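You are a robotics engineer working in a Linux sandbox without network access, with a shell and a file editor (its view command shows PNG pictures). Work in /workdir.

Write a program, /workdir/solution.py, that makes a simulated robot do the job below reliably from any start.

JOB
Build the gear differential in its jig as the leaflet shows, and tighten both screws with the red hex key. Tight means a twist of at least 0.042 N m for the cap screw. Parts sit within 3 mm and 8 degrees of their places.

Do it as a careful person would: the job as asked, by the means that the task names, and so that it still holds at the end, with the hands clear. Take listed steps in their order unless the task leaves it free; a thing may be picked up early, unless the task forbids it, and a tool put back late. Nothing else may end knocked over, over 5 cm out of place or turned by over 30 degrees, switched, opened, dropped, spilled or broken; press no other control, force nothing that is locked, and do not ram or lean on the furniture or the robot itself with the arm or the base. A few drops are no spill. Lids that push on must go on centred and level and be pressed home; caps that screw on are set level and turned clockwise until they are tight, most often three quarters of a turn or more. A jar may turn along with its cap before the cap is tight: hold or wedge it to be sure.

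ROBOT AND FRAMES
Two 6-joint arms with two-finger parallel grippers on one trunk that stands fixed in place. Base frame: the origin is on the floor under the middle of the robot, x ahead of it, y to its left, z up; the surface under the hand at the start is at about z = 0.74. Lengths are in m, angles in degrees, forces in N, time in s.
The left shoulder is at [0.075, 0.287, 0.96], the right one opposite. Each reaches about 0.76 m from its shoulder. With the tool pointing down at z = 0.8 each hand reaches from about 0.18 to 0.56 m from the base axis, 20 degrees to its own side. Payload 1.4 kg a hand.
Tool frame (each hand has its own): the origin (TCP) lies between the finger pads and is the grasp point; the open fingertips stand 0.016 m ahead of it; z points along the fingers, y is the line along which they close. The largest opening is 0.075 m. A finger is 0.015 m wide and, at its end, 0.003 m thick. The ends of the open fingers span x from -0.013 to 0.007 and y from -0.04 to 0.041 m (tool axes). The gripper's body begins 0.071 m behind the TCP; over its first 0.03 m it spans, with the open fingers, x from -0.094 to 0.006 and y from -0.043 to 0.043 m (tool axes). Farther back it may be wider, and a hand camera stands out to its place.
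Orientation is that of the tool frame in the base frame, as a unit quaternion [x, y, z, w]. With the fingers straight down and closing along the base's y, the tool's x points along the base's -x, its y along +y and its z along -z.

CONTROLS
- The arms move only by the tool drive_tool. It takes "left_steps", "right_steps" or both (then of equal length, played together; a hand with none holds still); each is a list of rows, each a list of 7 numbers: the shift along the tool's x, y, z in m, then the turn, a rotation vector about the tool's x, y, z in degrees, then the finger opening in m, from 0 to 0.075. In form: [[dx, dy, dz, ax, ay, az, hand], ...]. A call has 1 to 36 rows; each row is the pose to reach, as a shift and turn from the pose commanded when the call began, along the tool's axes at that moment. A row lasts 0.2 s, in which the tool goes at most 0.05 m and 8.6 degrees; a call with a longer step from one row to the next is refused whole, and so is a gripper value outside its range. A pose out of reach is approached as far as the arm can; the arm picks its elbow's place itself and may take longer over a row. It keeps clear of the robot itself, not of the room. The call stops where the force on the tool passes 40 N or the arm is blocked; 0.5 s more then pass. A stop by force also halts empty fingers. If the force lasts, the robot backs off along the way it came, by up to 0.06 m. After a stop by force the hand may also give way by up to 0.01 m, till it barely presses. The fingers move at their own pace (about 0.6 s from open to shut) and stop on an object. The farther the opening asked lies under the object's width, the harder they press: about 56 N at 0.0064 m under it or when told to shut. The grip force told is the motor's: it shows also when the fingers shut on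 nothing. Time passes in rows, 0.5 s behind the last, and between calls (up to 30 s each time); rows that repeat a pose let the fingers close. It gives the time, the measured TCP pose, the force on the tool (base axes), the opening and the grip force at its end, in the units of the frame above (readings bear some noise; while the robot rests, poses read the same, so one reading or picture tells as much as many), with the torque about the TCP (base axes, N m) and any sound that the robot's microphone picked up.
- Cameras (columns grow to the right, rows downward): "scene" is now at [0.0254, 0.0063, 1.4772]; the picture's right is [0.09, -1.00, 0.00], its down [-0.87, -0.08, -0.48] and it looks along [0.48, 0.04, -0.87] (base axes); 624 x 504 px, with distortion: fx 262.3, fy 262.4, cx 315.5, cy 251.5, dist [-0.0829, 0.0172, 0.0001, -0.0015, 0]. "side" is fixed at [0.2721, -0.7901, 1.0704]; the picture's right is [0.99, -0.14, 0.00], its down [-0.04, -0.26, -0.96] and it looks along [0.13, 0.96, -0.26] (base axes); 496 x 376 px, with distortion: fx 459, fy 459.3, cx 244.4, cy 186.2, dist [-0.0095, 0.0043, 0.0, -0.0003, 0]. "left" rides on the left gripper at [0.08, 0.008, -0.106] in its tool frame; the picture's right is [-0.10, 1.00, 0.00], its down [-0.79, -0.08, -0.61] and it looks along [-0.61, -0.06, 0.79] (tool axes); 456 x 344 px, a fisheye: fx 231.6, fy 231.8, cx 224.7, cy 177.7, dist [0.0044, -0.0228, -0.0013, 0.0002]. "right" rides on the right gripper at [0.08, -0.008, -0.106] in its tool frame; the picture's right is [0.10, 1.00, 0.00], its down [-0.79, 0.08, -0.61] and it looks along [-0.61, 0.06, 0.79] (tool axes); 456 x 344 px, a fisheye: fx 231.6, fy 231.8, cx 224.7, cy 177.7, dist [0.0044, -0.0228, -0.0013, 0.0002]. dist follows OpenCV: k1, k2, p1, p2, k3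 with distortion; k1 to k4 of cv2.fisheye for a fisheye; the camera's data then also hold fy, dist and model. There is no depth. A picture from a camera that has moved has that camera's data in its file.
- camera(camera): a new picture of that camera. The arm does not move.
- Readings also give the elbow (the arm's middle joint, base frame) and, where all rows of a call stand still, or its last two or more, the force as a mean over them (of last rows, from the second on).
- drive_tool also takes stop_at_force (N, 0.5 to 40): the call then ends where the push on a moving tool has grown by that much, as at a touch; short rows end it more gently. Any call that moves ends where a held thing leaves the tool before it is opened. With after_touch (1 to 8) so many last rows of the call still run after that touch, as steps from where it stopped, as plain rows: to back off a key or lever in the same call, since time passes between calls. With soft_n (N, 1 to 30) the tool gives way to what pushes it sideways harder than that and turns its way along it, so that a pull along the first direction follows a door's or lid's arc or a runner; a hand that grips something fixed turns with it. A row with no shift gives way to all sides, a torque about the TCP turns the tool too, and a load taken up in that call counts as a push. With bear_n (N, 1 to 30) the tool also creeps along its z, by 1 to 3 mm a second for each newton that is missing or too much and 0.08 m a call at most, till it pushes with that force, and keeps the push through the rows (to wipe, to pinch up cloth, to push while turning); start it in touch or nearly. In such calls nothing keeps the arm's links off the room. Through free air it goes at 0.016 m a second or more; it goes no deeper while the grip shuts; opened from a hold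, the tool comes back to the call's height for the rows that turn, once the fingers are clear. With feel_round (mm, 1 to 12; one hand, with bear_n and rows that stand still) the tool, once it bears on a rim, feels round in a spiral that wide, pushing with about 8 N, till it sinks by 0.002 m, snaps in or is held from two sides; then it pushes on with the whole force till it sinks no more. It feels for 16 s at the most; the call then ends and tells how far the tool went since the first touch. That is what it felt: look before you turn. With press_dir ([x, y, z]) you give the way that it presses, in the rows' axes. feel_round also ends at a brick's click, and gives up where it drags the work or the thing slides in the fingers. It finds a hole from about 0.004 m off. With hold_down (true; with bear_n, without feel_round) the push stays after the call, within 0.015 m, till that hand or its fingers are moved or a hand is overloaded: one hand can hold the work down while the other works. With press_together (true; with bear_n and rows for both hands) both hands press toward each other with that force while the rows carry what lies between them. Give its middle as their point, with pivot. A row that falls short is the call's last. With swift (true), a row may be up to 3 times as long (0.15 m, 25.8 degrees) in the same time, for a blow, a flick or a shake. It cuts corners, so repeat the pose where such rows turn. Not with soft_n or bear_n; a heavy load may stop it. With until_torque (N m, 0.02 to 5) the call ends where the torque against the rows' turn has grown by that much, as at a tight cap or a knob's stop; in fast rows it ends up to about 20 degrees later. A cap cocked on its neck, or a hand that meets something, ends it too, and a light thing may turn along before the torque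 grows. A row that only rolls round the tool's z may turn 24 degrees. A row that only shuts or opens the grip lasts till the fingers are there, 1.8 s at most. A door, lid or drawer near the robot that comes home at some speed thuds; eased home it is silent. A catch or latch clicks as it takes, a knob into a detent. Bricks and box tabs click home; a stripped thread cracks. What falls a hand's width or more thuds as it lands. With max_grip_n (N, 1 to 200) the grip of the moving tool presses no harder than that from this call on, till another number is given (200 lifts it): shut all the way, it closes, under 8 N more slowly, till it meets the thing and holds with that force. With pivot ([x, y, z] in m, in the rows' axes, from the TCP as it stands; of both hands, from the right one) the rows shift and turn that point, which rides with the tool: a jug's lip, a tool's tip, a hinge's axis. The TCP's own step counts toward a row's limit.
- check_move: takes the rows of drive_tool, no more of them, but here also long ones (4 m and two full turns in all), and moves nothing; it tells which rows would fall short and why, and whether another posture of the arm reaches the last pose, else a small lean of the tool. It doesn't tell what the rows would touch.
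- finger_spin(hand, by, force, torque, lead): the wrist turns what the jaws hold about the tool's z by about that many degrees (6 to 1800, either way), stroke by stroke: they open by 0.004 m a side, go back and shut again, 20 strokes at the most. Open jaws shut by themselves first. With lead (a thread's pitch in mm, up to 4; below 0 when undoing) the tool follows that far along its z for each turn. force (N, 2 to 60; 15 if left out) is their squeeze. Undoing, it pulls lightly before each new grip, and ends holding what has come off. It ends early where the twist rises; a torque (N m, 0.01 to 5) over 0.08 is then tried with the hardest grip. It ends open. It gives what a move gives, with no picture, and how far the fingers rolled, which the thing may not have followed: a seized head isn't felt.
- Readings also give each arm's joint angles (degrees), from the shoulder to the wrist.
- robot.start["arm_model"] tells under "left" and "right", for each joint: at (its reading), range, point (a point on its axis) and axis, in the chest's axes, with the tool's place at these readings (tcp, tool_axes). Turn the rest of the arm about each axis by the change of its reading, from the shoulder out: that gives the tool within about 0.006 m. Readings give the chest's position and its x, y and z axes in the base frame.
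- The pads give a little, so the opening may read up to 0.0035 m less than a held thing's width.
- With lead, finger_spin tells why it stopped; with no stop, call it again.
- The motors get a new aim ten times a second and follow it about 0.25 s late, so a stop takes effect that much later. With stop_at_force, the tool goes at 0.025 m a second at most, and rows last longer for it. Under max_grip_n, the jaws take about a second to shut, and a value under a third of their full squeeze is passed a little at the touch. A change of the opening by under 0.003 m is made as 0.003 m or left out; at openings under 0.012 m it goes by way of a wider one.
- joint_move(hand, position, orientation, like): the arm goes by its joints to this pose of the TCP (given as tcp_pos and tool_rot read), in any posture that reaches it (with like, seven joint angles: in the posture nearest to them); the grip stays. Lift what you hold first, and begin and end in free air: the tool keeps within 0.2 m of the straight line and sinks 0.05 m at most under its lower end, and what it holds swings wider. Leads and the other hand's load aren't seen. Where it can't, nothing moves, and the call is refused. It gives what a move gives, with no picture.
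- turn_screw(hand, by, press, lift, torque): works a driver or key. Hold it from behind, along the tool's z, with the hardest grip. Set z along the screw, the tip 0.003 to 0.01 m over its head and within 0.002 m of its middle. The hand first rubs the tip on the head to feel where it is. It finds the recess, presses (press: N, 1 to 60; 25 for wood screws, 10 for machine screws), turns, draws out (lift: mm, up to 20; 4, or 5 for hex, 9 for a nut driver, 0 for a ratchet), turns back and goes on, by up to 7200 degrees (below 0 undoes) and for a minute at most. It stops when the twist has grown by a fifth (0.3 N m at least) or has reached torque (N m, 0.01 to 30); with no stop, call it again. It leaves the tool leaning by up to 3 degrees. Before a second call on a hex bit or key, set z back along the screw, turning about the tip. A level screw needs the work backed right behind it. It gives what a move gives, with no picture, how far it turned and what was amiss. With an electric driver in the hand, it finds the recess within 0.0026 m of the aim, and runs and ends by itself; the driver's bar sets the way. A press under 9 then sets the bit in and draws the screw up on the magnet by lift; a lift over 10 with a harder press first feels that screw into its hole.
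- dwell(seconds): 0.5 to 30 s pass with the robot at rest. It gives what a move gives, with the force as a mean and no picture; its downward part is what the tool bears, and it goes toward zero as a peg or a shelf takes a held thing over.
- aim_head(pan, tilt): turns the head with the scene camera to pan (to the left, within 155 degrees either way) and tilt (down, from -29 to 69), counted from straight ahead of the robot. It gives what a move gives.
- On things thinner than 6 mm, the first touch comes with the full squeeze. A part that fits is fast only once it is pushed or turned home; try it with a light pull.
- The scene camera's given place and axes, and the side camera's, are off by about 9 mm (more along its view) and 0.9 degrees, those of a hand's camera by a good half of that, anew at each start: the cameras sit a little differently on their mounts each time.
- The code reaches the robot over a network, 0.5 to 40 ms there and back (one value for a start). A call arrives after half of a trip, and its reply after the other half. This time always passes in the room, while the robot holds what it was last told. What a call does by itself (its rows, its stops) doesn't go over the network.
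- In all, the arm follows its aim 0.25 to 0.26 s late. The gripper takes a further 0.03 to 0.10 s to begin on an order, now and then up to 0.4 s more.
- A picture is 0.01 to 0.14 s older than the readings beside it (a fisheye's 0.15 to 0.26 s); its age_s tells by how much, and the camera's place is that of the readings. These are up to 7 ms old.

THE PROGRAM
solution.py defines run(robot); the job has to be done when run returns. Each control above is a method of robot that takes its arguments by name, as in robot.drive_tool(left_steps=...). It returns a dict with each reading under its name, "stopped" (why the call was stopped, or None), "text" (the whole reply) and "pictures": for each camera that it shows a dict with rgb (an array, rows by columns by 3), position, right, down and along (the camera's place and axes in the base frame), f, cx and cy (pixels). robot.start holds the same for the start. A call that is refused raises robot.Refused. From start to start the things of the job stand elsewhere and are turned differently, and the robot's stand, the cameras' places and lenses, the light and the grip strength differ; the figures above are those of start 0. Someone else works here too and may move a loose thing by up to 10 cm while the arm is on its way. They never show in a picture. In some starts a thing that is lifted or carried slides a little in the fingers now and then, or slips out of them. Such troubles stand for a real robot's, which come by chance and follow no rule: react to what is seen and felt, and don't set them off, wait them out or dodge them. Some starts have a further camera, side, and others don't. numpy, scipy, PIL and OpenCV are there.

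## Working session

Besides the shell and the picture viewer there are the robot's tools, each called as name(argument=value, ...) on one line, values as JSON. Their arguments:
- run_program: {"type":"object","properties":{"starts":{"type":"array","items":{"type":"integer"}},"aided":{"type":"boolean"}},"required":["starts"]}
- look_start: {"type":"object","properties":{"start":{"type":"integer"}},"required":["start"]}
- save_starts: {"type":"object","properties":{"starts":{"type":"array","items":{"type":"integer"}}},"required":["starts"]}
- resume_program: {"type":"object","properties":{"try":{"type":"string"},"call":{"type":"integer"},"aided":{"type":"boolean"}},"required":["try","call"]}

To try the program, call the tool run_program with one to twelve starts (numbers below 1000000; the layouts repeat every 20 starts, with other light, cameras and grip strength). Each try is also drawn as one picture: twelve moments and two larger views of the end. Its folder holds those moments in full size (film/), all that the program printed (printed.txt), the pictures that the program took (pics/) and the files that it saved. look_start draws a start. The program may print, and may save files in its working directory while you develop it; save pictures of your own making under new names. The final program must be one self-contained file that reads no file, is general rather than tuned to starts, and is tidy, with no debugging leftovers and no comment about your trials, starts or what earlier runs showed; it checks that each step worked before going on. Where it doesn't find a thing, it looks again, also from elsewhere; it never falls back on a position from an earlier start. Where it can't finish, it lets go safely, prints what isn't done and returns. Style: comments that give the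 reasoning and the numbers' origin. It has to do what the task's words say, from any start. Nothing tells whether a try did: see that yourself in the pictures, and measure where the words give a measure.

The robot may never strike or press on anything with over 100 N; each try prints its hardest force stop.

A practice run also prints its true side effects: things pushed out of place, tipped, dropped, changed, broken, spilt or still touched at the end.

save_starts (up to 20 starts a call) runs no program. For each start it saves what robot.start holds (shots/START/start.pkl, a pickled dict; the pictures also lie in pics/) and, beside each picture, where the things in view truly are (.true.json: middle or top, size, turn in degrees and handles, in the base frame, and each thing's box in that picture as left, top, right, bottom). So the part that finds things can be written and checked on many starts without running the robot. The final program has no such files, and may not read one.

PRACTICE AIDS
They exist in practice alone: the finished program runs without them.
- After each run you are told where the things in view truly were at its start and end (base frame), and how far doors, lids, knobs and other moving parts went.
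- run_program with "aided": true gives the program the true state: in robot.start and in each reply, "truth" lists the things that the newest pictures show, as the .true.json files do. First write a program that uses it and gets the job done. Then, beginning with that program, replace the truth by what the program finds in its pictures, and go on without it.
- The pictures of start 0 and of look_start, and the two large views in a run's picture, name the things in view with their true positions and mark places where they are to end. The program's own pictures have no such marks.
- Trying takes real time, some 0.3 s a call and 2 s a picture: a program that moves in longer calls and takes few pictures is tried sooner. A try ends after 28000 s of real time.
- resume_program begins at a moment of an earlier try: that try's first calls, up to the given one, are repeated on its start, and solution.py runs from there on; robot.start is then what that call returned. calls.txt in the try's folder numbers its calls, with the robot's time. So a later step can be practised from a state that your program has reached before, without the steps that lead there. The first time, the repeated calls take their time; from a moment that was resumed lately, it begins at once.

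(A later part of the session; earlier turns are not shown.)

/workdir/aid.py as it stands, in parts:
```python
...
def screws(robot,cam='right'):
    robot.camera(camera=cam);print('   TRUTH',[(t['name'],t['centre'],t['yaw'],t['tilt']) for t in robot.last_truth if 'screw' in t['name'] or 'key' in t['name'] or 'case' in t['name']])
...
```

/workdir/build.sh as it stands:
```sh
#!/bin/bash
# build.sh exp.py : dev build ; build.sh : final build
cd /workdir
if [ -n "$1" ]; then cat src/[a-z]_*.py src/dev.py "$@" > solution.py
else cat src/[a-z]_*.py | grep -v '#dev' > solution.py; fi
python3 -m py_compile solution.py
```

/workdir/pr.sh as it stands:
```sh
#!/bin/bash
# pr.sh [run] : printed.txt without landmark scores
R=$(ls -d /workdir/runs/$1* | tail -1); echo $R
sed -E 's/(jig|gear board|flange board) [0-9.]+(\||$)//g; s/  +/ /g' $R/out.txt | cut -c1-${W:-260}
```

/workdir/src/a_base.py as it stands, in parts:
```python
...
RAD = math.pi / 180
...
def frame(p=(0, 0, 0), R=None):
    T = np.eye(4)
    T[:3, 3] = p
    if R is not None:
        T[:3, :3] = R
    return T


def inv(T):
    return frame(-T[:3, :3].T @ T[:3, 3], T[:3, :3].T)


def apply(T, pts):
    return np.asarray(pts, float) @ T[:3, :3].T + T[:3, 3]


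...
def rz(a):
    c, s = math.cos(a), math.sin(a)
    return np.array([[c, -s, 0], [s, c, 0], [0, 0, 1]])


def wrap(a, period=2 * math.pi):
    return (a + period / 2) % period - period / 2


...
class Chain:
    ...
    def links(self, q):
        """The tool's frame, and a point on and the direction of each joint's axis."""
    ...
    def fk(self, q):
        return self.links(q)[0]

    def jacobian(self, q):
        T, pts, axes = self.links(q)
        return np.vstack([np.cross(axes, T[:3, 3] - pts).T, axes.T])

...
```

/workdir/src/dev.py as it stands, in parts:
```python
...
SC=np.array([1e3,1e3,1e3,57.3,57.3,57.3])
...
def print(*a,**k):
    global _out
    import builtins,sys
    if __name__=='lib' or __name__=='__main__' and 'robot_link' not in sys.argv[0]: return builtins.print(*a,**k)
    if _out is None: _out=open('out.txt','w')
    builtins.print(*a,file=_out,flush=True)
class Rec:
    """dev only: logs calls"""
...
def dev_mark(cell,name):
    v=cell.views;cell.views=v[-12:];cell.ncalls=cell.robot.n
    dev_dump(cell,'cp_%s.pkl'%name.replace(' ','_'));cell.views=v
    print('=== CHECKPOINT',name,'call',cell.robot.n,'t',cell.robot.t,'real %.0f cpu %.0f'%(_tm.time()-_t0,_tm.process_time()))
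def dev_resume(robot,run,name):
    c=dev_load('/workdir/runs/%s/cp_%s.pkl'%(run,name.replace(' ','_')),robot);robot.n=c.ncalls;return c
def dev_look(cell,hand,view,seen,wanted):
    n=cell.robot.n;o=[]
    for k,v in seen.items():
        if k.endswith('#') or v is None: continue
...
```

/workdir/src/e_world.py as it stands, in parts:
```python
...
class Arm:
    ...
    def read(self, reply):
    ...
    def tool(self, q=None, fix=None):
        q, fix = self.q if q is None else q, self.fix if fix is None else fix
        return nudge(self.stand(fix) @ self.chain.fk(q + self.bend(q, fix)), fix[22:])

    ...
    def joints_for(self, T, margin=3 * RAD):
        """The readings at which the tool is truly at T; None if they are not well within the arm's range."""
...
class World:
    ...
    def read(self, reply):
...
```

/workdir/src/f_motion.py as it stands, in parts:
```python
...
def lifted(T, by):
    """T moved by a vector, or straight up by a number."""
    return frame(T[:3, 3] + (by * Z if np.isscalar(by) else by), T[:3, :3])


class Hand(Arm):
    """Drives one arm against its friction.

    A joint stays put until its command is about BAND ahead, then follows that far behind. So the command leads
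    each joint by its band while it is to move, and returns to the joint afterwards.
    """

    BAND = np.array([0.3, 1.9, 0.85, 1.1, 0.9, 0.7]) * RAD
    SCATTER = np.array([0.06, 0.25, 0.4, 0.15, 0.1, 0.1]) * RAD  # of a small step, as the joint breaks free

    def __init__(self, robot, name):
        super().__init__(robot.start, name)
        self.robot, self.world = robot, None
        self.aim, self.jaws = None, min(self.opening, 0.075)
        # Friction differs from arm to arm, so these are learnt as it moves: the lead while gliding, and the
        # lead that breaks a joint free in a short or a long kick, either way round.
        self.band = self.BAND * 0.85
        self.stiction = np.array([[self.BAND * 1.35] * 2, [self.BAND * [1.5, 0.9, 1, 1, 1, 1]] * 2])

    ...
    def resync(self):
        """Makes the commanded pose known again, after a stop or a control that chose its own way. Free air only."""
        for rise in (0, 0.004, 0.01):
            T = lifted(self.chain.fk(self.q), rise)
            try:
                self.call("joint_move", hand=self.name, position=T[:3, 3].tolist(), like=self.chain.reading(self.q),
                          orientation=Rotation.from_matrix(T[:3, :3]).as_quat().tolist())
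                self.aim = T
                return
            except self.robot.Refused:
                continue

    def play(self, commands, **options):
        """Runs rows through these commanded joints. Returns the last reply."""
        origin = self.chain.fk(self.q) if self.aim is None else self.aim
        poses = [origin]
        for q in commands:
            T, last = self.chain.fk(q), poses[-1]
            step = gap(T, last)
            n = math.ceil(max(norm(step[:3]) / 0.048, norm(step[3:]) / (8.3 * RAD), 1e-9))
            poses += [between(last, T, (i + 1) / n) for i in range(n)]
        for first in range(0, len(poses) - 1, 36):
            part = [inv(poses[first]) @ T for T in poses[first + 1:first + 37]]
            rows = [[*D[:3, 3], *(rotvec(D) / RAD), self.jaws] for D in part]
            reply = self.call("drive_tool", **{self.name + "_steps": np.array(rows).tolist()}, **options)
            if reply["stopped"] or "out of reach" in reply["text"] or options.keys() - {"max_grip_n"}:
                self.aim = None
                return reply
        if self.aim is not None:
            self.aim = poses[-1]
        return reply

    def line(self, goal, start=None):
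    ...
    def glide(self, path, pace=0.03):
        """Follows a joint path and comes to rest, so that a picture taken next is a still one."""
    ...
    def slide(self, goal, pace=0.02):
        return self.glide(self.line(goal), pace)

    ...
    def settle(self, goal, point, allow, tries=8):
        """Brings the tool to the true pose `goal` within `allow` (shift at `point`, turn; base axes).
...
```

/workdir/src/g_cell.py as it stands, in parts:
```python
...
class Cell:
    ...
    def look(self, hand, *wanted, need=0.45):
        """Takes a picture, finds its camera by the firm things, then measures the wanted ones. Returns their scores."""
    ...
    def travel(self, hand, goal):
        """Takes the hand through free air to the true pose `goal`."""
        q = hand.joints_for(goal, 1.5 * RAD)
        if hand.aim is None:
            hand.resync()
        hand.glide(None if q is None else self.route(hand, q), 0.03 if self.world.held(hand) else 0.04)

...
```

run_program(starts=[1])

```text
start 1: the program ran to its end; ended at 37 s after 20 calls; force stops 4, the hardest at 50 N; side effects: none; picture: runs/024_start1/film.png
truly, at the start (base frame, m): differential case middle [0.245, 0.128, 0.762], turned 81.0 degrees; sun gear middle [0.364, 0.384, 0.759], turned 28.0 degrees; planet cross middle [0.46, 0.142, 0.748], turned 54.0 degrees; sun gear middle [0.41, 0.285, 0.767], turned -90.0 degrees; gasket middle [0.29, -0.144, 0.758], turned -85.0 degrees; ring gear middle [0.461, -0.132, 0.75], turned 102.0 degrees; hub bearing middle [0.283, -0.215, 0.76], turned -85.0 degrees; drive cup middle [0.27, 0.192, 0.759], turned 57.0 degrees; cap screw middle [0.36, -0.135, 0.757], turned -175.0 degrees; cap screw middle [0.293, -0.259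, 0.757], turned -130.0 degrees; red hex key middle [0.397, -0.229, 0.795], turned -85.0 degrees; flange board middle [0.339, -0.186, 0.762], turned -85.0 degrees; differential jig middle [0.355, 0.02, 0.761], turned -90.0 degrees; gear board middle [0.355, 0.23, 0.759], turned -90.0 degrees
truly, at the end (base frame, m): differential case middle [0.245, 0.128, 0.762], turned 81.0 degrees; sun gear middle [0.364, 0.384, 0.759], turned 28.0 degrees; planet cross middle [0.46, 0.142, 0.748], turned 54.0 degrees; sun gear middle [0.41, 0.285, 0.767], turned -90.0 degrees; gasket middle [0.29, -0.144, 0.758], turned -85.0 degrees; ring gear middle [0.461, -0.132, 0.75], turned 102.0 degrees; hub bearing middle [0.283, -0.215, 0.76], turned -85.0 degrees; drive cup middle [0.27, 0.192, 0.759], turned 57.0 degrees; cap screw middle [0.36, -0.135, 0.757], turned -175.0 degrees; cap screw middle [0.293, -0.259, 0.757], turned -130.0 degrees; red hex key middle [0.397, -0.229, 0.795], turned -85.0 degrees; flange board middle [0.339, -0.186, 0.762], turned -85.0 degrees; gear board middle [0.355, 0.23, 0.759], turned -90.0 degrees; towel tray middle [0.275, -0.795, 0.755], turned -90.0 degrees; differential jig middle [0.355, 0.02, 0.761], turned -90.0 degrees
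```

```bash
cd /workdir && W=200 ./pr.sh 024
```

```text
/workdir/runs/024_start1
glide off right [-0.04 -1.692 -0.379 2.776 0.221 0.093] None t: 11.4

[0, 0, -8] [-1.54 0.55 15.09] moved [ 0.1 0.4 -0.5 0.1 -0. 0. ] dq [-0. 1.3 0.7 -1.9 -0.7 -0. ] tau [ 0.04 3.44 1.11 -0.97 -0.18 -0.02]
[0, 0, -16] [-1.6 0.8 32.08] moved [-0.3 0.9 -1.8 0.3 0.6 0.1] dq [-0.1 2.1 1.8 -4.4 -1.6 -0. ] tau [-0.02 7.65 3. -1.74 -0.43 -0.02]
 [9 drive_tool] stopped in row 4 (right hand): the force on the tool passed its limit at 47 N (the readings are from after the stop); the commanded pose is now the measured one | t: 16.9 ; stops so fa
[6, 0, -20] [-4.47 0.51 40.86] moved [ 0.8 0.2 -0.1 -0.1 0.4 0.1] dq [ 0.3 2.3 0.5 -13.1 -4.5 -0.1] tau [ 0.35 9.22 2.89 -2.81 -0.98 0.04]
[-6, 0, -20] [ 4.2 -0.79 19.77] moved [-6. 0.3 -1.1 0.1 1.5 -0.3] dq [-0.4 3.8 3.4 1.6 -0.3 -0.1] tau [-0.31 5.8 4.16 0.21 -0.13 0.02]
[10, 0, -20] [-4.12 -0.65 37.49] moved [-0.5 1.7 -4. 0.3 0.4 0.2] dq [ 0.6 1.3 -1.2 -17.2 -5.6 -0. ] tau [ 0.62 8.52 2.73 -2.44 -0.94 0.04]
 [12 drive_tool] stopped in row 3 (right hand): the force on the tool passed its limit at 43 N (the readings are from after the stop); the commanded pose is now the measured one | t: 22.7 ; stops so f
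[-10, 0, -20] [-0.5 1.5 7.9] moved [ 0.3 -0. -0.4 -0.3 0.2 0.1] dq [-1.1 4.7 4.6 7.7 1.4 -0.1] tau [-0.32 1.83 0.57 -0.49 0.08 -0.05]
[0, 0, -20] [ 1.04 -0.69 20.61] moved [-0.3 -0.6 -0.6 -0.2 0.1 0. ] dq [-0. 3.4 1.7 -4.9 -2.3 -0. ] tau [ 0.08 5.39 3. -0.52 -0.36 -0.01]
[0, 6, -20] [-1.5 -5.93 36.84] moved [-5.1 3.4 -4.7 0.5 1.1 0.1] dq [ 0.8 2.9 2. -1.7 -7.3 1.4] tau [ 1.6 9.25 4.56 -1.33 -1.6 0.2 ]
 [15 drive_tool] stopped in row 2 (right hand): the force on the tool passed its limit at 50 N (the readings are from after the stop); the commanded pose is now the measured one | t: 28.1 ; stops so f
[0, -6, -20] [0.8 0.8 8.5] moved [ 0.2 -0.1 -0.3 -0.2 0.1 0. ] dq [-1.2 3. 1. -8.2 3. -1.6] tau [-0.35 2.26 1.26 -0.18 0.06 0.03]
[0, 9, -20] [ 0.81 -6.96 22.09] moved [-3.4 3.2 -1.3 0.4 0.7 0. ] dq [ 1.3 3.8 2.4 -0.5 -9.8 2.1] tau [ 1.54 6.18 4.1 -0.06 -1.51 0.28]
[0, -9, -20] [-1.25 0.46 37.98] moved [-4.9 1.4 -4.7 0.2 1. -0.2] dq [-1.5 2.1 0.2 -9.6 5.7 -2.4] tau [-0.06 9.08 3.73 -1.9 -0.59 0.07]
 [18 drive_tool] stopped in row 2 (right hand): the force on the tool passed its limit at 49 N (the readings are from after the stop); the commanded pose is now the measured one | t: 33.7 ; stops so f
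[0, 0, -20] [ 1.4 -1.7 8.9] moved [-0.1 -0.5 -0.3 -0.2 0.2 -0.2] dq [-0. 3.3 1.8 -5.1 -2.3 -0.2] tau [ 0.26 2.64 1.93 0.13 -0.29 0.05]
[0, 0, -10] [ 0.35 0.1 11.36] moved [-0.5 -1. -0.3 -0.3 0.3 -0.1] dq [ 0. 1.6 1. -2.6 -1.4 -0.1] tau [-0.04 2.9 1.49 -0.38 -0.13 -0.03]
0 [38.482 0.33 ]
1 [-50.064 8.108]
2 [-1.523 2.695]
3 [ 6.055 -0.474]
4 [ 5.955 -0.332]
5 [2.741 0.051]
```

```bash
cd /workdir
python3 - <<'E'
s=open('src/f_motion.py').read()
s=s.replace('''    SCATTER = np.array''','''    STIFFNESS = np.array([80, 80, 80, 10, 10, 10])  # N m per radian, from pressing on the table
    SCATTER = np.array''')
s=s.replace('''        origin = self.chain.fk(self.q) if self.aim is None else self.aim
        poses = [origin]
''','''        poses = [self.aim]
''')
s=s.replace('''            if reply["stopped"] or "out of reach" in reply["text"] or options.keys() - {"max_grip_n"}:
                self.aim = None
                return reply
        if self.aim is not None:
            self.aim = poses[-1]
        return reply
''','''            if reply["stopped"] or "out of reach" in reply["text"] or "bear_n" in options:
                self.aim, self.exact = self.chain.fk(self.q), False
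                return reply
        self.aim = poses[-1]
        return reply

    def lead(self, q, force, tip):
        """How far the command must lie beyond the joints q to exert `force` at the point `tip` of the tool."""
        T, pts, axes = self.chain.links(q)
        return np.cross(axes, apply(T, tip) - pts) @ force / self.STIFFNESS
''')
s=s.replace("self.aim, self.jaws = None, min(self.opening, 0.075)","self.aim, self.exact, self.jaws = self.chain.fk(self.q), False, min(self.opening, 0.075)")
s=s.replace('''                self.aim = T
''','''                self.aim, self.exact = T, True
''')
s=s.replace('''        if self.aim is not None:
            short''','''        if self.exact:
            short''')
s=s.replace('''#dev
            self.aim = None
''','''#dev
''')
open('src/f_motion.py','w').write(s)
s=open('src/g_cell.py').read()
s=s.replace("if hand.aim is None:","if not hand.exact:")
open('src/g_cell.py','w').write(s)
s=open('src/dev.py').read()
s=s.replace("robot.n=c.ncalls;return c","robot.n=c.ncalls\n    for h in c.hands:\n        if not hasattr(h,'exact'): h.exact=h.aim is not None;h.aim=h.aim if h.exact else h.chain.fk(h.q)\n    return c")
open('src/dev.py','w').write(s)
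E
cat > exp10.py <<'E'
def run(robot):
    robot=Rec(robot);c=dev_resume(robot,'023_start1','stroke13');hand=c.right;key=c.things['key'];a0=c.a0;top=c.top.copy()+[.0005,0,-.0015]
    G=c.world.grips['key'][1];tip=G[:3,3]
    pose=lambda a,z:frame(top+z*Z,rz(a*RAD))@inv(G)
    arc=lambda a,b,z:[hand.joints_for(pose(t,z),1.5*RAD) for t in np.linspace(a,b,2+int(abs(a-b)/6))]
    def turn(a,b,z,F):
        path=np.array(arc(a,b,z));way=np.clip(np.diff(path,axis=0)/(.04*RAD),-1,1)
        cmd=[q+w*hand.band+hand.lead(q,-F*Z,tip) for q,w in zip(path[1:],way)]
        r=hand.play(cmd+cmd[-1:]);print('   %4d'%(a0-b),((key.T[:3,3]-top)*1e3).round(1),'lag %.2f'%wrap(math.atan2(key.T[1,0],key.T[0,0])/RAD-b,360),'dq',((cmd[-1]-hand.q)/RAD).round(1),'F',r['right_ft_force'],'T',r['right_wrist_torque'][2],[l for l in r['text'].split('\n') if 'sound' in l or 'crack' in l])
    for n in range(2):
        J=hand.chain.jacobian(hand.q);v=np.cross(J[3:,1],top-hand.chain.links(hand.q)[1][1]);off=v/v[2]*.002
        for i in range(2):
            c.look(hand);hand.settle(lifted(pose(a0,0),off),top+off,np.array((.3,.3,1,1,1,4))/SC,5)
        print('settled',((key.T[:3,3]-top-off)*1e3).round(1))
        q=hand.q.copy();dq=np.zeros(6);dq[1]=hand.band[1]+.003/abs(v[2])
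        hand.play([q+dq*.8+hand.lead(q,-2*Z,tip),q+dq+hand.lead(q,-5*Z,tip)]);print('down',((key.T[:3,3]-top)*1e3).round(1),hand.force)
        for a in range(0,190,19): turn(a0-a,a0-a-19,-.002,5)
        c.look(hand);print('end',((key.T[:3,3]-top)*1e3).round(1));dev_mark(c,'turned%d'%n)
        turn(a0-190,a0-184,-.002,0)
        hand.slide(pose(a0-184,.005),.004);print('up',((key.T[:3,3]-top)*1e3).round(1));hand.glide(arc(a0-184,a0,.005),.04);screws(robot,'scene')
        dev_mark(c,'stroke%d'%n)
E
./build.sh aid.py exp10.py
```

```text
(no output)
```

resume_program(try="023_start1", call=615, aided=true)

```text
start 1: the program ran to its end; ended at 1045 s after 52 calls; force stops 0; side effects: dif key is still touched; picture: runs/025_start1/film.png
truly, at the start (base frame, m): differential case middle [0.245, 0.128, 0.762], turned 81.0 degrees; sun gear middle [0.364, 0.384, 0.759], turned 28.0 degrees; planet cross middle [0.46, 0.142, 0.748], turned 54.0 degrees; sun gear middle [0.41, 0.285, 0.767], turned -90.0 degrees; gasket middle [0.29, -0.144, 0.758], turned -85.0 degrees; ring gear middle [0.461, -0.132, 0.75], turned 102.0 degrees; hub bearing middle [0.283, -0.215, 0.76], turned -85.0 degrees; drive cup middle [0.27, 0.192, 0.759], turned 57.0 degrees; cap screw middle [0.36, -0.135, 0.757], turned -175.0 degrees; cap screw middle [0.293, -0.259, 0.757], turned -130.0 degrees; red hex key middle [0.397, -0.229, 0.795], turned -85.0 degrees; flange board middle [0.339, -0.186, 0.762], turned -85.0 degrees; differential jig middle [0.355, 0.02, 0.761], turned -90.0 degrees; gear board middle [0.355, 0.23, 0.759], turned -90.0 degrees
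truly, at the end (base frame, m): differential case middle [0.355, 0.02, 0.791], turned 90.0 degrees; sun gear middle [0.344, 0.464, 0.75], turned 25.0 degrees; sun gear middle [0.355, 0.02, 0.823], turned -138.0 degrees; ring gear middle [0.355, 0.021, 0.819], turned 90.0 degrees; hub bearing middle [0.283, -0.215, 0.76], turned -85.0 degrees; drive cup middle [0.27, 0.192, 0.759], turned 57.0 degrees; cap screw middle [0.355, 0.042, 0.811], turned -17.0 degrees; cap screw middle [0.293, -0.259, 0.757], turned -130.0 degrees; red hex key middle [0.356, 0.039, 0.878], turned -38.0 degrees; differential jig middle [0.355, 0.02, 0.761], turned -90.0 degrees; gear board middle [0.355, 0.23, 0.759], turned -90.0 degrees; flange board middle [0.339, -0.186, 0.762], turned -85.0 degrees; differential leaflet middle [0.681, 0.074, 0.873], turned -104.0 degrees
```

```bash
cd /workdir && W=200 ./pr.sh 025 | grep -v '^left_\|^chest\|^head\| look\|settle [0-9]' | sed "s/('differential case', \[0.355, 0.02, 0.791\], 90.0, 0), //; s/('cap screw', \[0.293, -0.259, 0.757\], -130.0, 0), //"
```

```text
/workdir/runs/025_start1
settled [-0. 0.1 -0.7]
down [-0.6 -0.6 -4.8] [ 0.1 -0.1 5.6]
 19 [-0.8 0. -4.2] lag -0.00 dq [-0.1 0.2 2.1 -0.9 1.2 0.7] F [1.5, 2.8, 6.9] T 0.0 []
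 38 [-0.7 -0.3 -4.2] lag 0.10 dq [-0. 0.4 1.7 -0.4 1.3 0.8] F [2.5, 2.3, 7.0] T 0.0 []
 57 [-0.1 -0.7 -4.4] lag 0.24 dq [ 0. 0.1 2.3 -0.7 1.4 1. ] F [1.9, 1.8, 5.6] T 0.01 []
 76 [-0.3 -0.6 -4.4] lag 0.14 dq [-0.1 0.5 1.6 -0. 1.3 0.8] F [1.2, 1.9, 3.1] T 0.02 []
 95 [-0.1 -0.3 -4.4] lag 0.34 dq [-0.1 1. 1.4 -0.1 1.3 1. ] F [0.3, 0.0, 4.2] T 0.01 []
 114 [ 0. -0.4 -4.8] lag 0.25 dq [-0.1 2.1 -0. 1.5 1.1 0.9] F [-1.0, -1.1, 5.5] T 0.02 []
 133 [ 0.5 -0.5 -4.8] lag 0.24 dq [-0.1 2.3 -0.3 1.7 1.1 0.9] F [-1.3, -1.8, 4.7] T 0.02 []
 152 [ 0.8 -0.7 -5.1] lag 0.22 dq [-0.1 2. 0. 1.3 1. 1. ] F [-1.9, -2.1, 2.8] T 0.04 []
 171 [ 0.6 -0.3 -5.1] lag 0.20 dq [-0.1 2.4 -0.6 1.6 0.9 0.8] F [-1.5, -2.2, 3.3] T 0.02 []
 190 [ 0.4 -0.2 -5.2] lag 0.24 dq [-0. 2.1 -0.2 1.1 -0.5 1. ] F [-1.8, -2.0, 2.8] T 0.06 []
end [ 0.2 0.6 -4.5]
=== CHECKPOINT turned0 call 635 t 995.2 real 634 cpu 2
 184 [ 1.5 1.2 -3.1] lag 0.02 dq [-0.1 -1.4 1.5 -0.8 0.2 -0.8] F [2.1, 2.2, 0.6] T -0.01 []
up [-1.7 -1.4 -0.7]
 TRUTH [('cap screw', [0.355, 0.042, 0.811], 170.0, 0), ('red hex key', [0.357, 0.039, 0.878], -
=== CHECKPOINT stroke0 call 639 t 1005.3 real 644 cpu 2
settled [ 0.1 -0.1 -1.1]
down [-0.4 -1.2 -5.2] [1. 0.9 7.1]
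 19 [-0.6 -0.9 -4.7] lag 0.30 dq [ 0. 0.3 2. -0.9 1.2 1.1] F [1.4, 1.8, 5.1] T 0.01 []
 38 [-0.3 -1.3 -4.8] lag 0.14 dq [ 0.1 0.6 1.5 -0.2 1.4 1. ] F [0.8, 1.1, 3.8] T 0.01 []
 57 [-0.7 -1. -4.6] lag 0.26 dq [ 0. 0.6 1.5 -0. 1.4 1. ] F [1.3, 2.2, 5.8] T -0.01 []
 76 [-0.6 -0.7 -4.7] lag 0.02 dq [-0. 0.5 1.6 0. 1.4 0.8] F [1.9, 1.6, 6.1] T 0.03 []
 95 [-0.4 -0.7 -4.9] lag 0.23 dq [-0.1 1.2 1. 0.2 1.3 0.9] F [0.4, -0.5, 2.6] T 0.03 []
 114 [-0.1 -0.5 -5.1] lag 0.21 dq [-0.1 1.9 0.1 1.3 1.3 0.9] F [-0.5, -1.0, 4.0] T 0.02 []
 133 [ 0.4 -0.2 -5.2] lag 0.14 dq [-0.1 2.2 -0.5 1.8 1.2 0.9] F [-1.5, -1.2, 4.5] T 0.05 []
 152 [ 0.6 0.1 -5.3] lag -0.01 dq [-0.1 2.2 -0.4 1.6 1. 0.7] F [-1.5, -1.9, 1.5] T 0.01 []
 171 [ 0.9 -0. -5.5] lag 0.26 dq [-0.1 1.8 0.2 1.1 1. 1. ] F [-1.9, -2.5, 2.2] T 0.0 []
 190 [ 0.3 0.4 -5.7] lag 0.12 dq [-0.1 1.8 0.2 0.8 -0.5 0.8] F [-2.7, -2.3, 2.1] T 0.01 []
end [ 0.5 1.1 -4.9]
=== CHECKPOINT turned1 call 663 t 1034.9 real 684 cpu 3
 184 [ 1.6 1.8 -3.5] lag -0.14 dq [-0.1 -1.3 1.5 -0.6 0.3 -1. ] F [2.6, 2.9, 1.2] T 0.0 []
up [0.7 0.1 4.3]
 TRUTH [('red hex key', [0.356, 0.039, 0.878], -38.0, 0)]
=== CHECKPOINT stroke1 call 667 t 1045.0 real 694 cpu 3
```

```bash
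cd /workdir && cat > exp10.py <<'E'
def run(robot):
    robot=Rec(robot);c=dev_resume(robot,'025_start1','stroke1');hand=c.right;key=c.things['key'];a0=c.a0;top=c.top.copy()+[.0005,0,-.0035]
    G=c.world.grips['key'][1];tip=G[:3,3]
    pose=lambda a,z:frame(top+z*Z,rz(a*RAD))@inv(G)
    arc=lambda a,b,z:[hand.joints_for(pose(t,z),1.5*RAD) for t in np.linspace(a,b,2+int(abs(a-b)/6))]
    def turn(a,b,z,F):
        path=np.array(arc(a,b,z));way=np.clip(np.diff(path,axis=0)/(.04*RAD),-1,1)
        cmd=[q+w*hand.band+hand.lead(q,-F*Z,tip) for q,w in zip(path[1:],way)]
        r=hand.play(cmd+cmd[-1:]);lag=wrap(math.atan2(key.T[1,0],key.T[0,0])/RAD-b,360)
        print('   %4d'%(a0-b),((key.T[:3,3]-top)*1e3).round(1),'lag %.2f'%lag,'T',r['right_wrist_torque'][2],[l for l in r['text'].split('\n') if 'sound' in l or 'crack' in l or 'hear' in l]);return lag
    for n in range(4):
        J=hand.chain.jacobian(hand.q);v=np.cross(J[3:,1],top-hand.chain.links(hand.q)[1][1]);off=v/v[2]*.002
        for i in range(2):
            c.look(hand);hand.settle(lifted(pose(a0,0),off),top+off,np.array((.3,.3,1,1,1,4))/SC,5)
        print('settled',((key.T[:3,3]-top-off)*1e3).round(1))
        q=hand.q.copy();dq=np.zeros(6);dq[1]=hand.band[1]+.003/abs(v[2])
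        hand.play([q+dq*.8+hand.lead(q,-2*Z,tip),q+dq+hand.lead(q,-5*Z,tip)]);print('down',((key.T[:3,3]-top)*1e3).round(1),hand.force)
        a=0;lag=0;marked=0
        while a<187 and lag<10:
            step=11 if lag<.6 else 3
            lag=turn(a0-a,a0-a-step,-.002,5);a+=step
            if lag>.6 and not marked: marked=1;c.a=a;dev_mark(c,'seated')
        if lag>=10: break
        turn(a0-a,a0-a+2.5,-.002,0)
        hand.slide(pose(a0-a+2.5,.005),.004);print('up',((key.T[:3,3]-top)*1e3).round(1));hand.glide(arc(a0-a+2.5,a0,.005),.04);screws(robot,'scene')
        dev_mark(c,'stroke%d'%n)
E
./build.sh aid.py exp10.py
```

```text
(no output)
```

resume_program(try="025_start1", call=667, aided=true)

```text
start 1: the program ran to its end; ended at 1188 s after 112 calls; force stops 0; side effects: dif key is still touched; picture: runs/026_start1/film.png
truly, at the start (base frame, m): differential case middle [0.245, 0.128, 0.762], turned 81.0 degrees; sun gear middle [0.364, 0.384, 0.759], turned 28.0 degrees; planet cross middle [0.46, 0.142, 0.748], turned 54.0 degrees; sun gear middle [0.41, 0.285, 0.767], turned -90.0 degrees; gasket middle [0.29, -0.144, 0.758], turned -85.0 degrees; ring gear middle [0.461, -0.132, 0.75], turned 102.0 degrees; hub bearing middle [0.283, -0.215, 0.76], turned -85.0 degrees; drive cup middle [0.27, 0.192, 0.759], turned 57.0 degrees; cap screw middle [0.36, -0.135, 0.757], turned -175.0 degrees; cap screw middle [0.293, -0.259, 0.757], turned -130.0 degrees; red hex key middle [0.397, -0.229, 0.795], turned -85.0 degrees; flange board middle [0.339, -0.186, 0.762], turned -85.0 degrees; differential jig middle [0.355, 0.02, 0.761], turned -90.0 degrees; gear board middle [0.355, 0.23, 0.759], turned -90.0 degrees
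truly, at the end (base frame, m): differential case middle [0.355, 0.02, 0.791], turned 90.0 degrees; sun gear middle [0.344, 0.464, 0.75], turned 25.0 degrees; sun gear middle [0.355, 0.02, 0.823], turned -139.0 degrees; ring gear middle [0.355, 0.02, 0.819], turned 89.0 degrees; hub bearing middle [0.283, -0.215, 0.76], turned -85.0 degrees; drive cup middle [0.27, 0.192, 0.759], turned 57.0 degrees; cap screw middle [0.293, -0.259, 0.757], turned -130.0 degrees; red hex key middle [0.359, 0.04, 0.876], turned -38.0 degrees; differential jig middle [0.355, 0.02, 0.761], turned -90.0 degrees; gear board middle [0.355, 0.23, 0.759], turned -90.0 degrees; flange board middle [0.339, -0.186, 0.762], turned -85.0 degrees; differential leaflet middle [0.681, 0.074, 0.873], turned -104.0 degrees
```

```bash
cd /workdir && W=200 ./pr.sh 026 | grep -v '^left_\|^chest\|^head\| look\|settle [0-9]' | sed "s/('differential case', \[0.355, 0.02, 0.791\], 90.0, 0), //; s/('cap screw', \[0.293, -0.259, 0.757\], -130.0, 0), //; s/ \[\]//" | awk '/lag/{printf "%s:%s/%s/%s ", $1,$(NF-4),$(NF-2),$NF; next}{print}'
```

```text
/workdir/runs/026_start1
settled [ 0.1 0.1 -0. ]
down [-0.8 -1.6 -3.6] [-0.7 -1. 6.2]
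11:-2.9]/0.18/0.08 22:-3.1]/-0.07/-0.01 33:-3.2]/0.22/0.01 44:-3.2]/-0.03/0.07 55:-3.3]/0.18/0.02 66:-2.9]/0.17/0.05 77:]/0.02/0.03 88:-3.2]/0.29/0.02 99:-3.5]/0.28/0.05 110:-3.7]/0.26/0.04 121:-3.6]/0.37/0.03 132:-3.7]/0.37/0.02 143:-3.8]/0.29/0.08 154:-3.8]/0.20/-0.01 165:-3.9]/0.30/0.02 176:-3.9]/0.32/0.06 187:-3.8]/0.32/0.02 184:-2.3]/-0.09/0.0 up [-0.3 0.4 4.3]
 TRUTH [('cap screw', [0.355, 0.042, 0.81], -140.0, 0), ('red hex key', [0.357, 0.039, 0.875], -
=== CHECKPOINT stroke0 call 696 t 1081.9 real 183 cpu 2
settled [-0.1 0.1 0. ]
down [-1.2 -0.7 -3.9] [ 0.8 -0.1 7.9]
11:-3.3]/0.24/0.05 22:-3.3]/0.34/0.04 33:-3.1]/0.15/0.06 44:-3.1]/0.22/0.01 55:-3.2]/0.22/0.06 66:-3.1]/0.18/0.03 77:]/0.38/0.08 88:-3.2]/0.33/0.06 99:-3.5]/0.48/0.04 110:-3.6]/0.51/0.07 121:-3.8]/0.14/0.03 132:-3.9]/0.36/0.03 143:-3.8]/0.63/-0.01 === CHECKPOINT seated call 714 t 1101.3 real 231 cpu 2
146:-7.7]/0.13/0.08 157:-7.7]/0.40/0.02 168:-7.6]/0.26/0.03 179:-7.7]/0.43/0.01 190:-7.8]/0.59/0.02 187:-6.4]/-0.01/-0.05 up [-1.1 -1.4 1.7]
 TRUTH [('cap screw', [0.355, 0.042, 0.81], -154.0, 0), ('red hex key', [0.357, 0.039, 0.875], -
=== CHECKPOINT stroke1 call 723 t 1116.5 real 257 cpu 2
settled [-0.1 0.1 -0. ]
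down [-1.4 -1.7 -4. ] [-0.8 -0.9 5.7]
11:-3.2]/0.24/0.05 22:-3.2]/0.30/0.05 33:-3.2]/0.33/0.05 44:-3.3]/0.17/0.04 55:-3.5]/0.38/0.05 66:-3.2]/0.23/0.06 77:-3.3]/0.40/0.1 88:-3.2]/0.17/0.03 99:-3.6]/0.11/0.06 110:-3.8]/0.34/0.02 121:-3.9]/0.36/0.03 132:-3.9]/0.38/0.03 143:-3.8]/0.46/0.05 154:]/0.47/0.05 165:]/0.23/0.04 176:]/0.45/0.04 187:-3.9]/0.26/-0.01 184:-2.6]/-0.25/-0.04 up [ 0.6 -0.6 5.9]
 TRUTH [('cap screw', [0.355, 0.042, 0.81], -158.0, 0), ('red hex key', [0.359, 0.04, 0.876], -3
=== CHECKPOINT stroke2 call 754 t 1155.7 real 326 cpu 3
settled [-0.1 -0.1 0.2]
down [-0.5 -1.4 -4.3] [-0.6 -0.5 6. ]
11:-3.4]/0.45/0.04 22:-3.5]/0.17/0.03 33:-3.3]/0.23/0.04 44:-3.2]/0.44/0.08 55:-3.1]/0.34/0.07 66:-3.3]/0.41/0.04 77:-3.2]/0.28/0.07 88:-6.6]/0.23/0.03 99:-7.4]/0.00/0.02 110:-7.6]/0.22/0.03 121:-7.6]/0.30/0.06 132:-7.7]/0.25/0.07 143:-7.7]/0.39/0.04 154:-7.7]/0.18/0.05 165:-7.8]/0.51/0.04 176:-7.7]/0.42/0.0 187:-7.9]/0.38/0.03 184:-6.4]/-0.01/-0.04 up [-0.8 -0.8 0.7]
 TRUTH [('red hex key', [0.359, 0.04, 0.876], -38.0, 1)]
=== CHECKPOINT stroke3 call 779 t 1187.8 real 390 cpu 4
```

```bash
cd /workdir; ls; wc -l src/*.py aid.py exp*.py
```

```text
__pycache__
aid.py
build.sh
exp1.py
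exp10.py
exp11.py
exp2.py
exp3.py
exp4.py
exp5.py
exp6.py
exp7.py
exp8.py
exp9.py
geo.json
geo3.pkl
geofit.py
lib.py
mont.py
old
pics
pr.sh
runs
shots
show.py
solution.py
src
start0
t1.py
t10.py
t2.py
t3.py
t4.py
t5.py
t6.py
t7.py
t8.py
t9.py
tr.py
up.py
view
  138 src/a_base.py
  203 src/b_shape.py
   68 src/c_models.py
  222 src/d_view.py
   78 src/dev.py
  209 src/e_world.py
  152 src/f_motion.py
  171 src/g_cell.py
   98 src/i_handle.py
   77 aid.py
   28 exp1.py
   26 exp10.py
   13 exp11.py
   37 exp2.py
   43 exp3.py
   20 exp4.py
   22 exp5.py
   11 exp6.py
   24 exp7.py
   12 exp8.py
   10 exp9.py
 1662 total
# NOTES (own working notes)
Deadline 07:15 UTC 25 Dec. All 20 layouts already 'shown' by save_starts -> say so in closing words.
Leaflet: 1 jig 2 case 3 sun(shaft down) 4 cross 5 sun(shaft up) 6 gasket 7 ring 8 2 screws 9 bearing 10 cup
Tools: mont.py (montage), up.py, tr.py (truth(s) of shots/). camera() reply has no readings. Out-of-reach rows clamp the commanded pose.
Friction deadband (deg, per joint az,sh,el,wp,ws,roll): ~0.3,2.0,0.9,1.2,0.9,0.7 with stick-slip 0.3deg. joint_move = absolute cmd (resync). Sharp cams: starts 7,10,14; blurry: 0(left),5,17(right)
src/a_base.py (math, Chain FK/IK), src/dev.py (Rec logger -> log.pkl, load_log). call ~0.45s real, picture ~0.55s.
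Pictures right after a move are STALE (arm still moving): need ~0.4-0.5 s extra hold/dwell. Link-vs-motor backlash only ~+-0.1deg. Pulses (1 row, amp 1.4-2x band, from centred cmd) give 0.1-0.5deg steps (slope ~0.45); azimuth needs static edge drive. Dither leaves 0.1-0.5deg.
```

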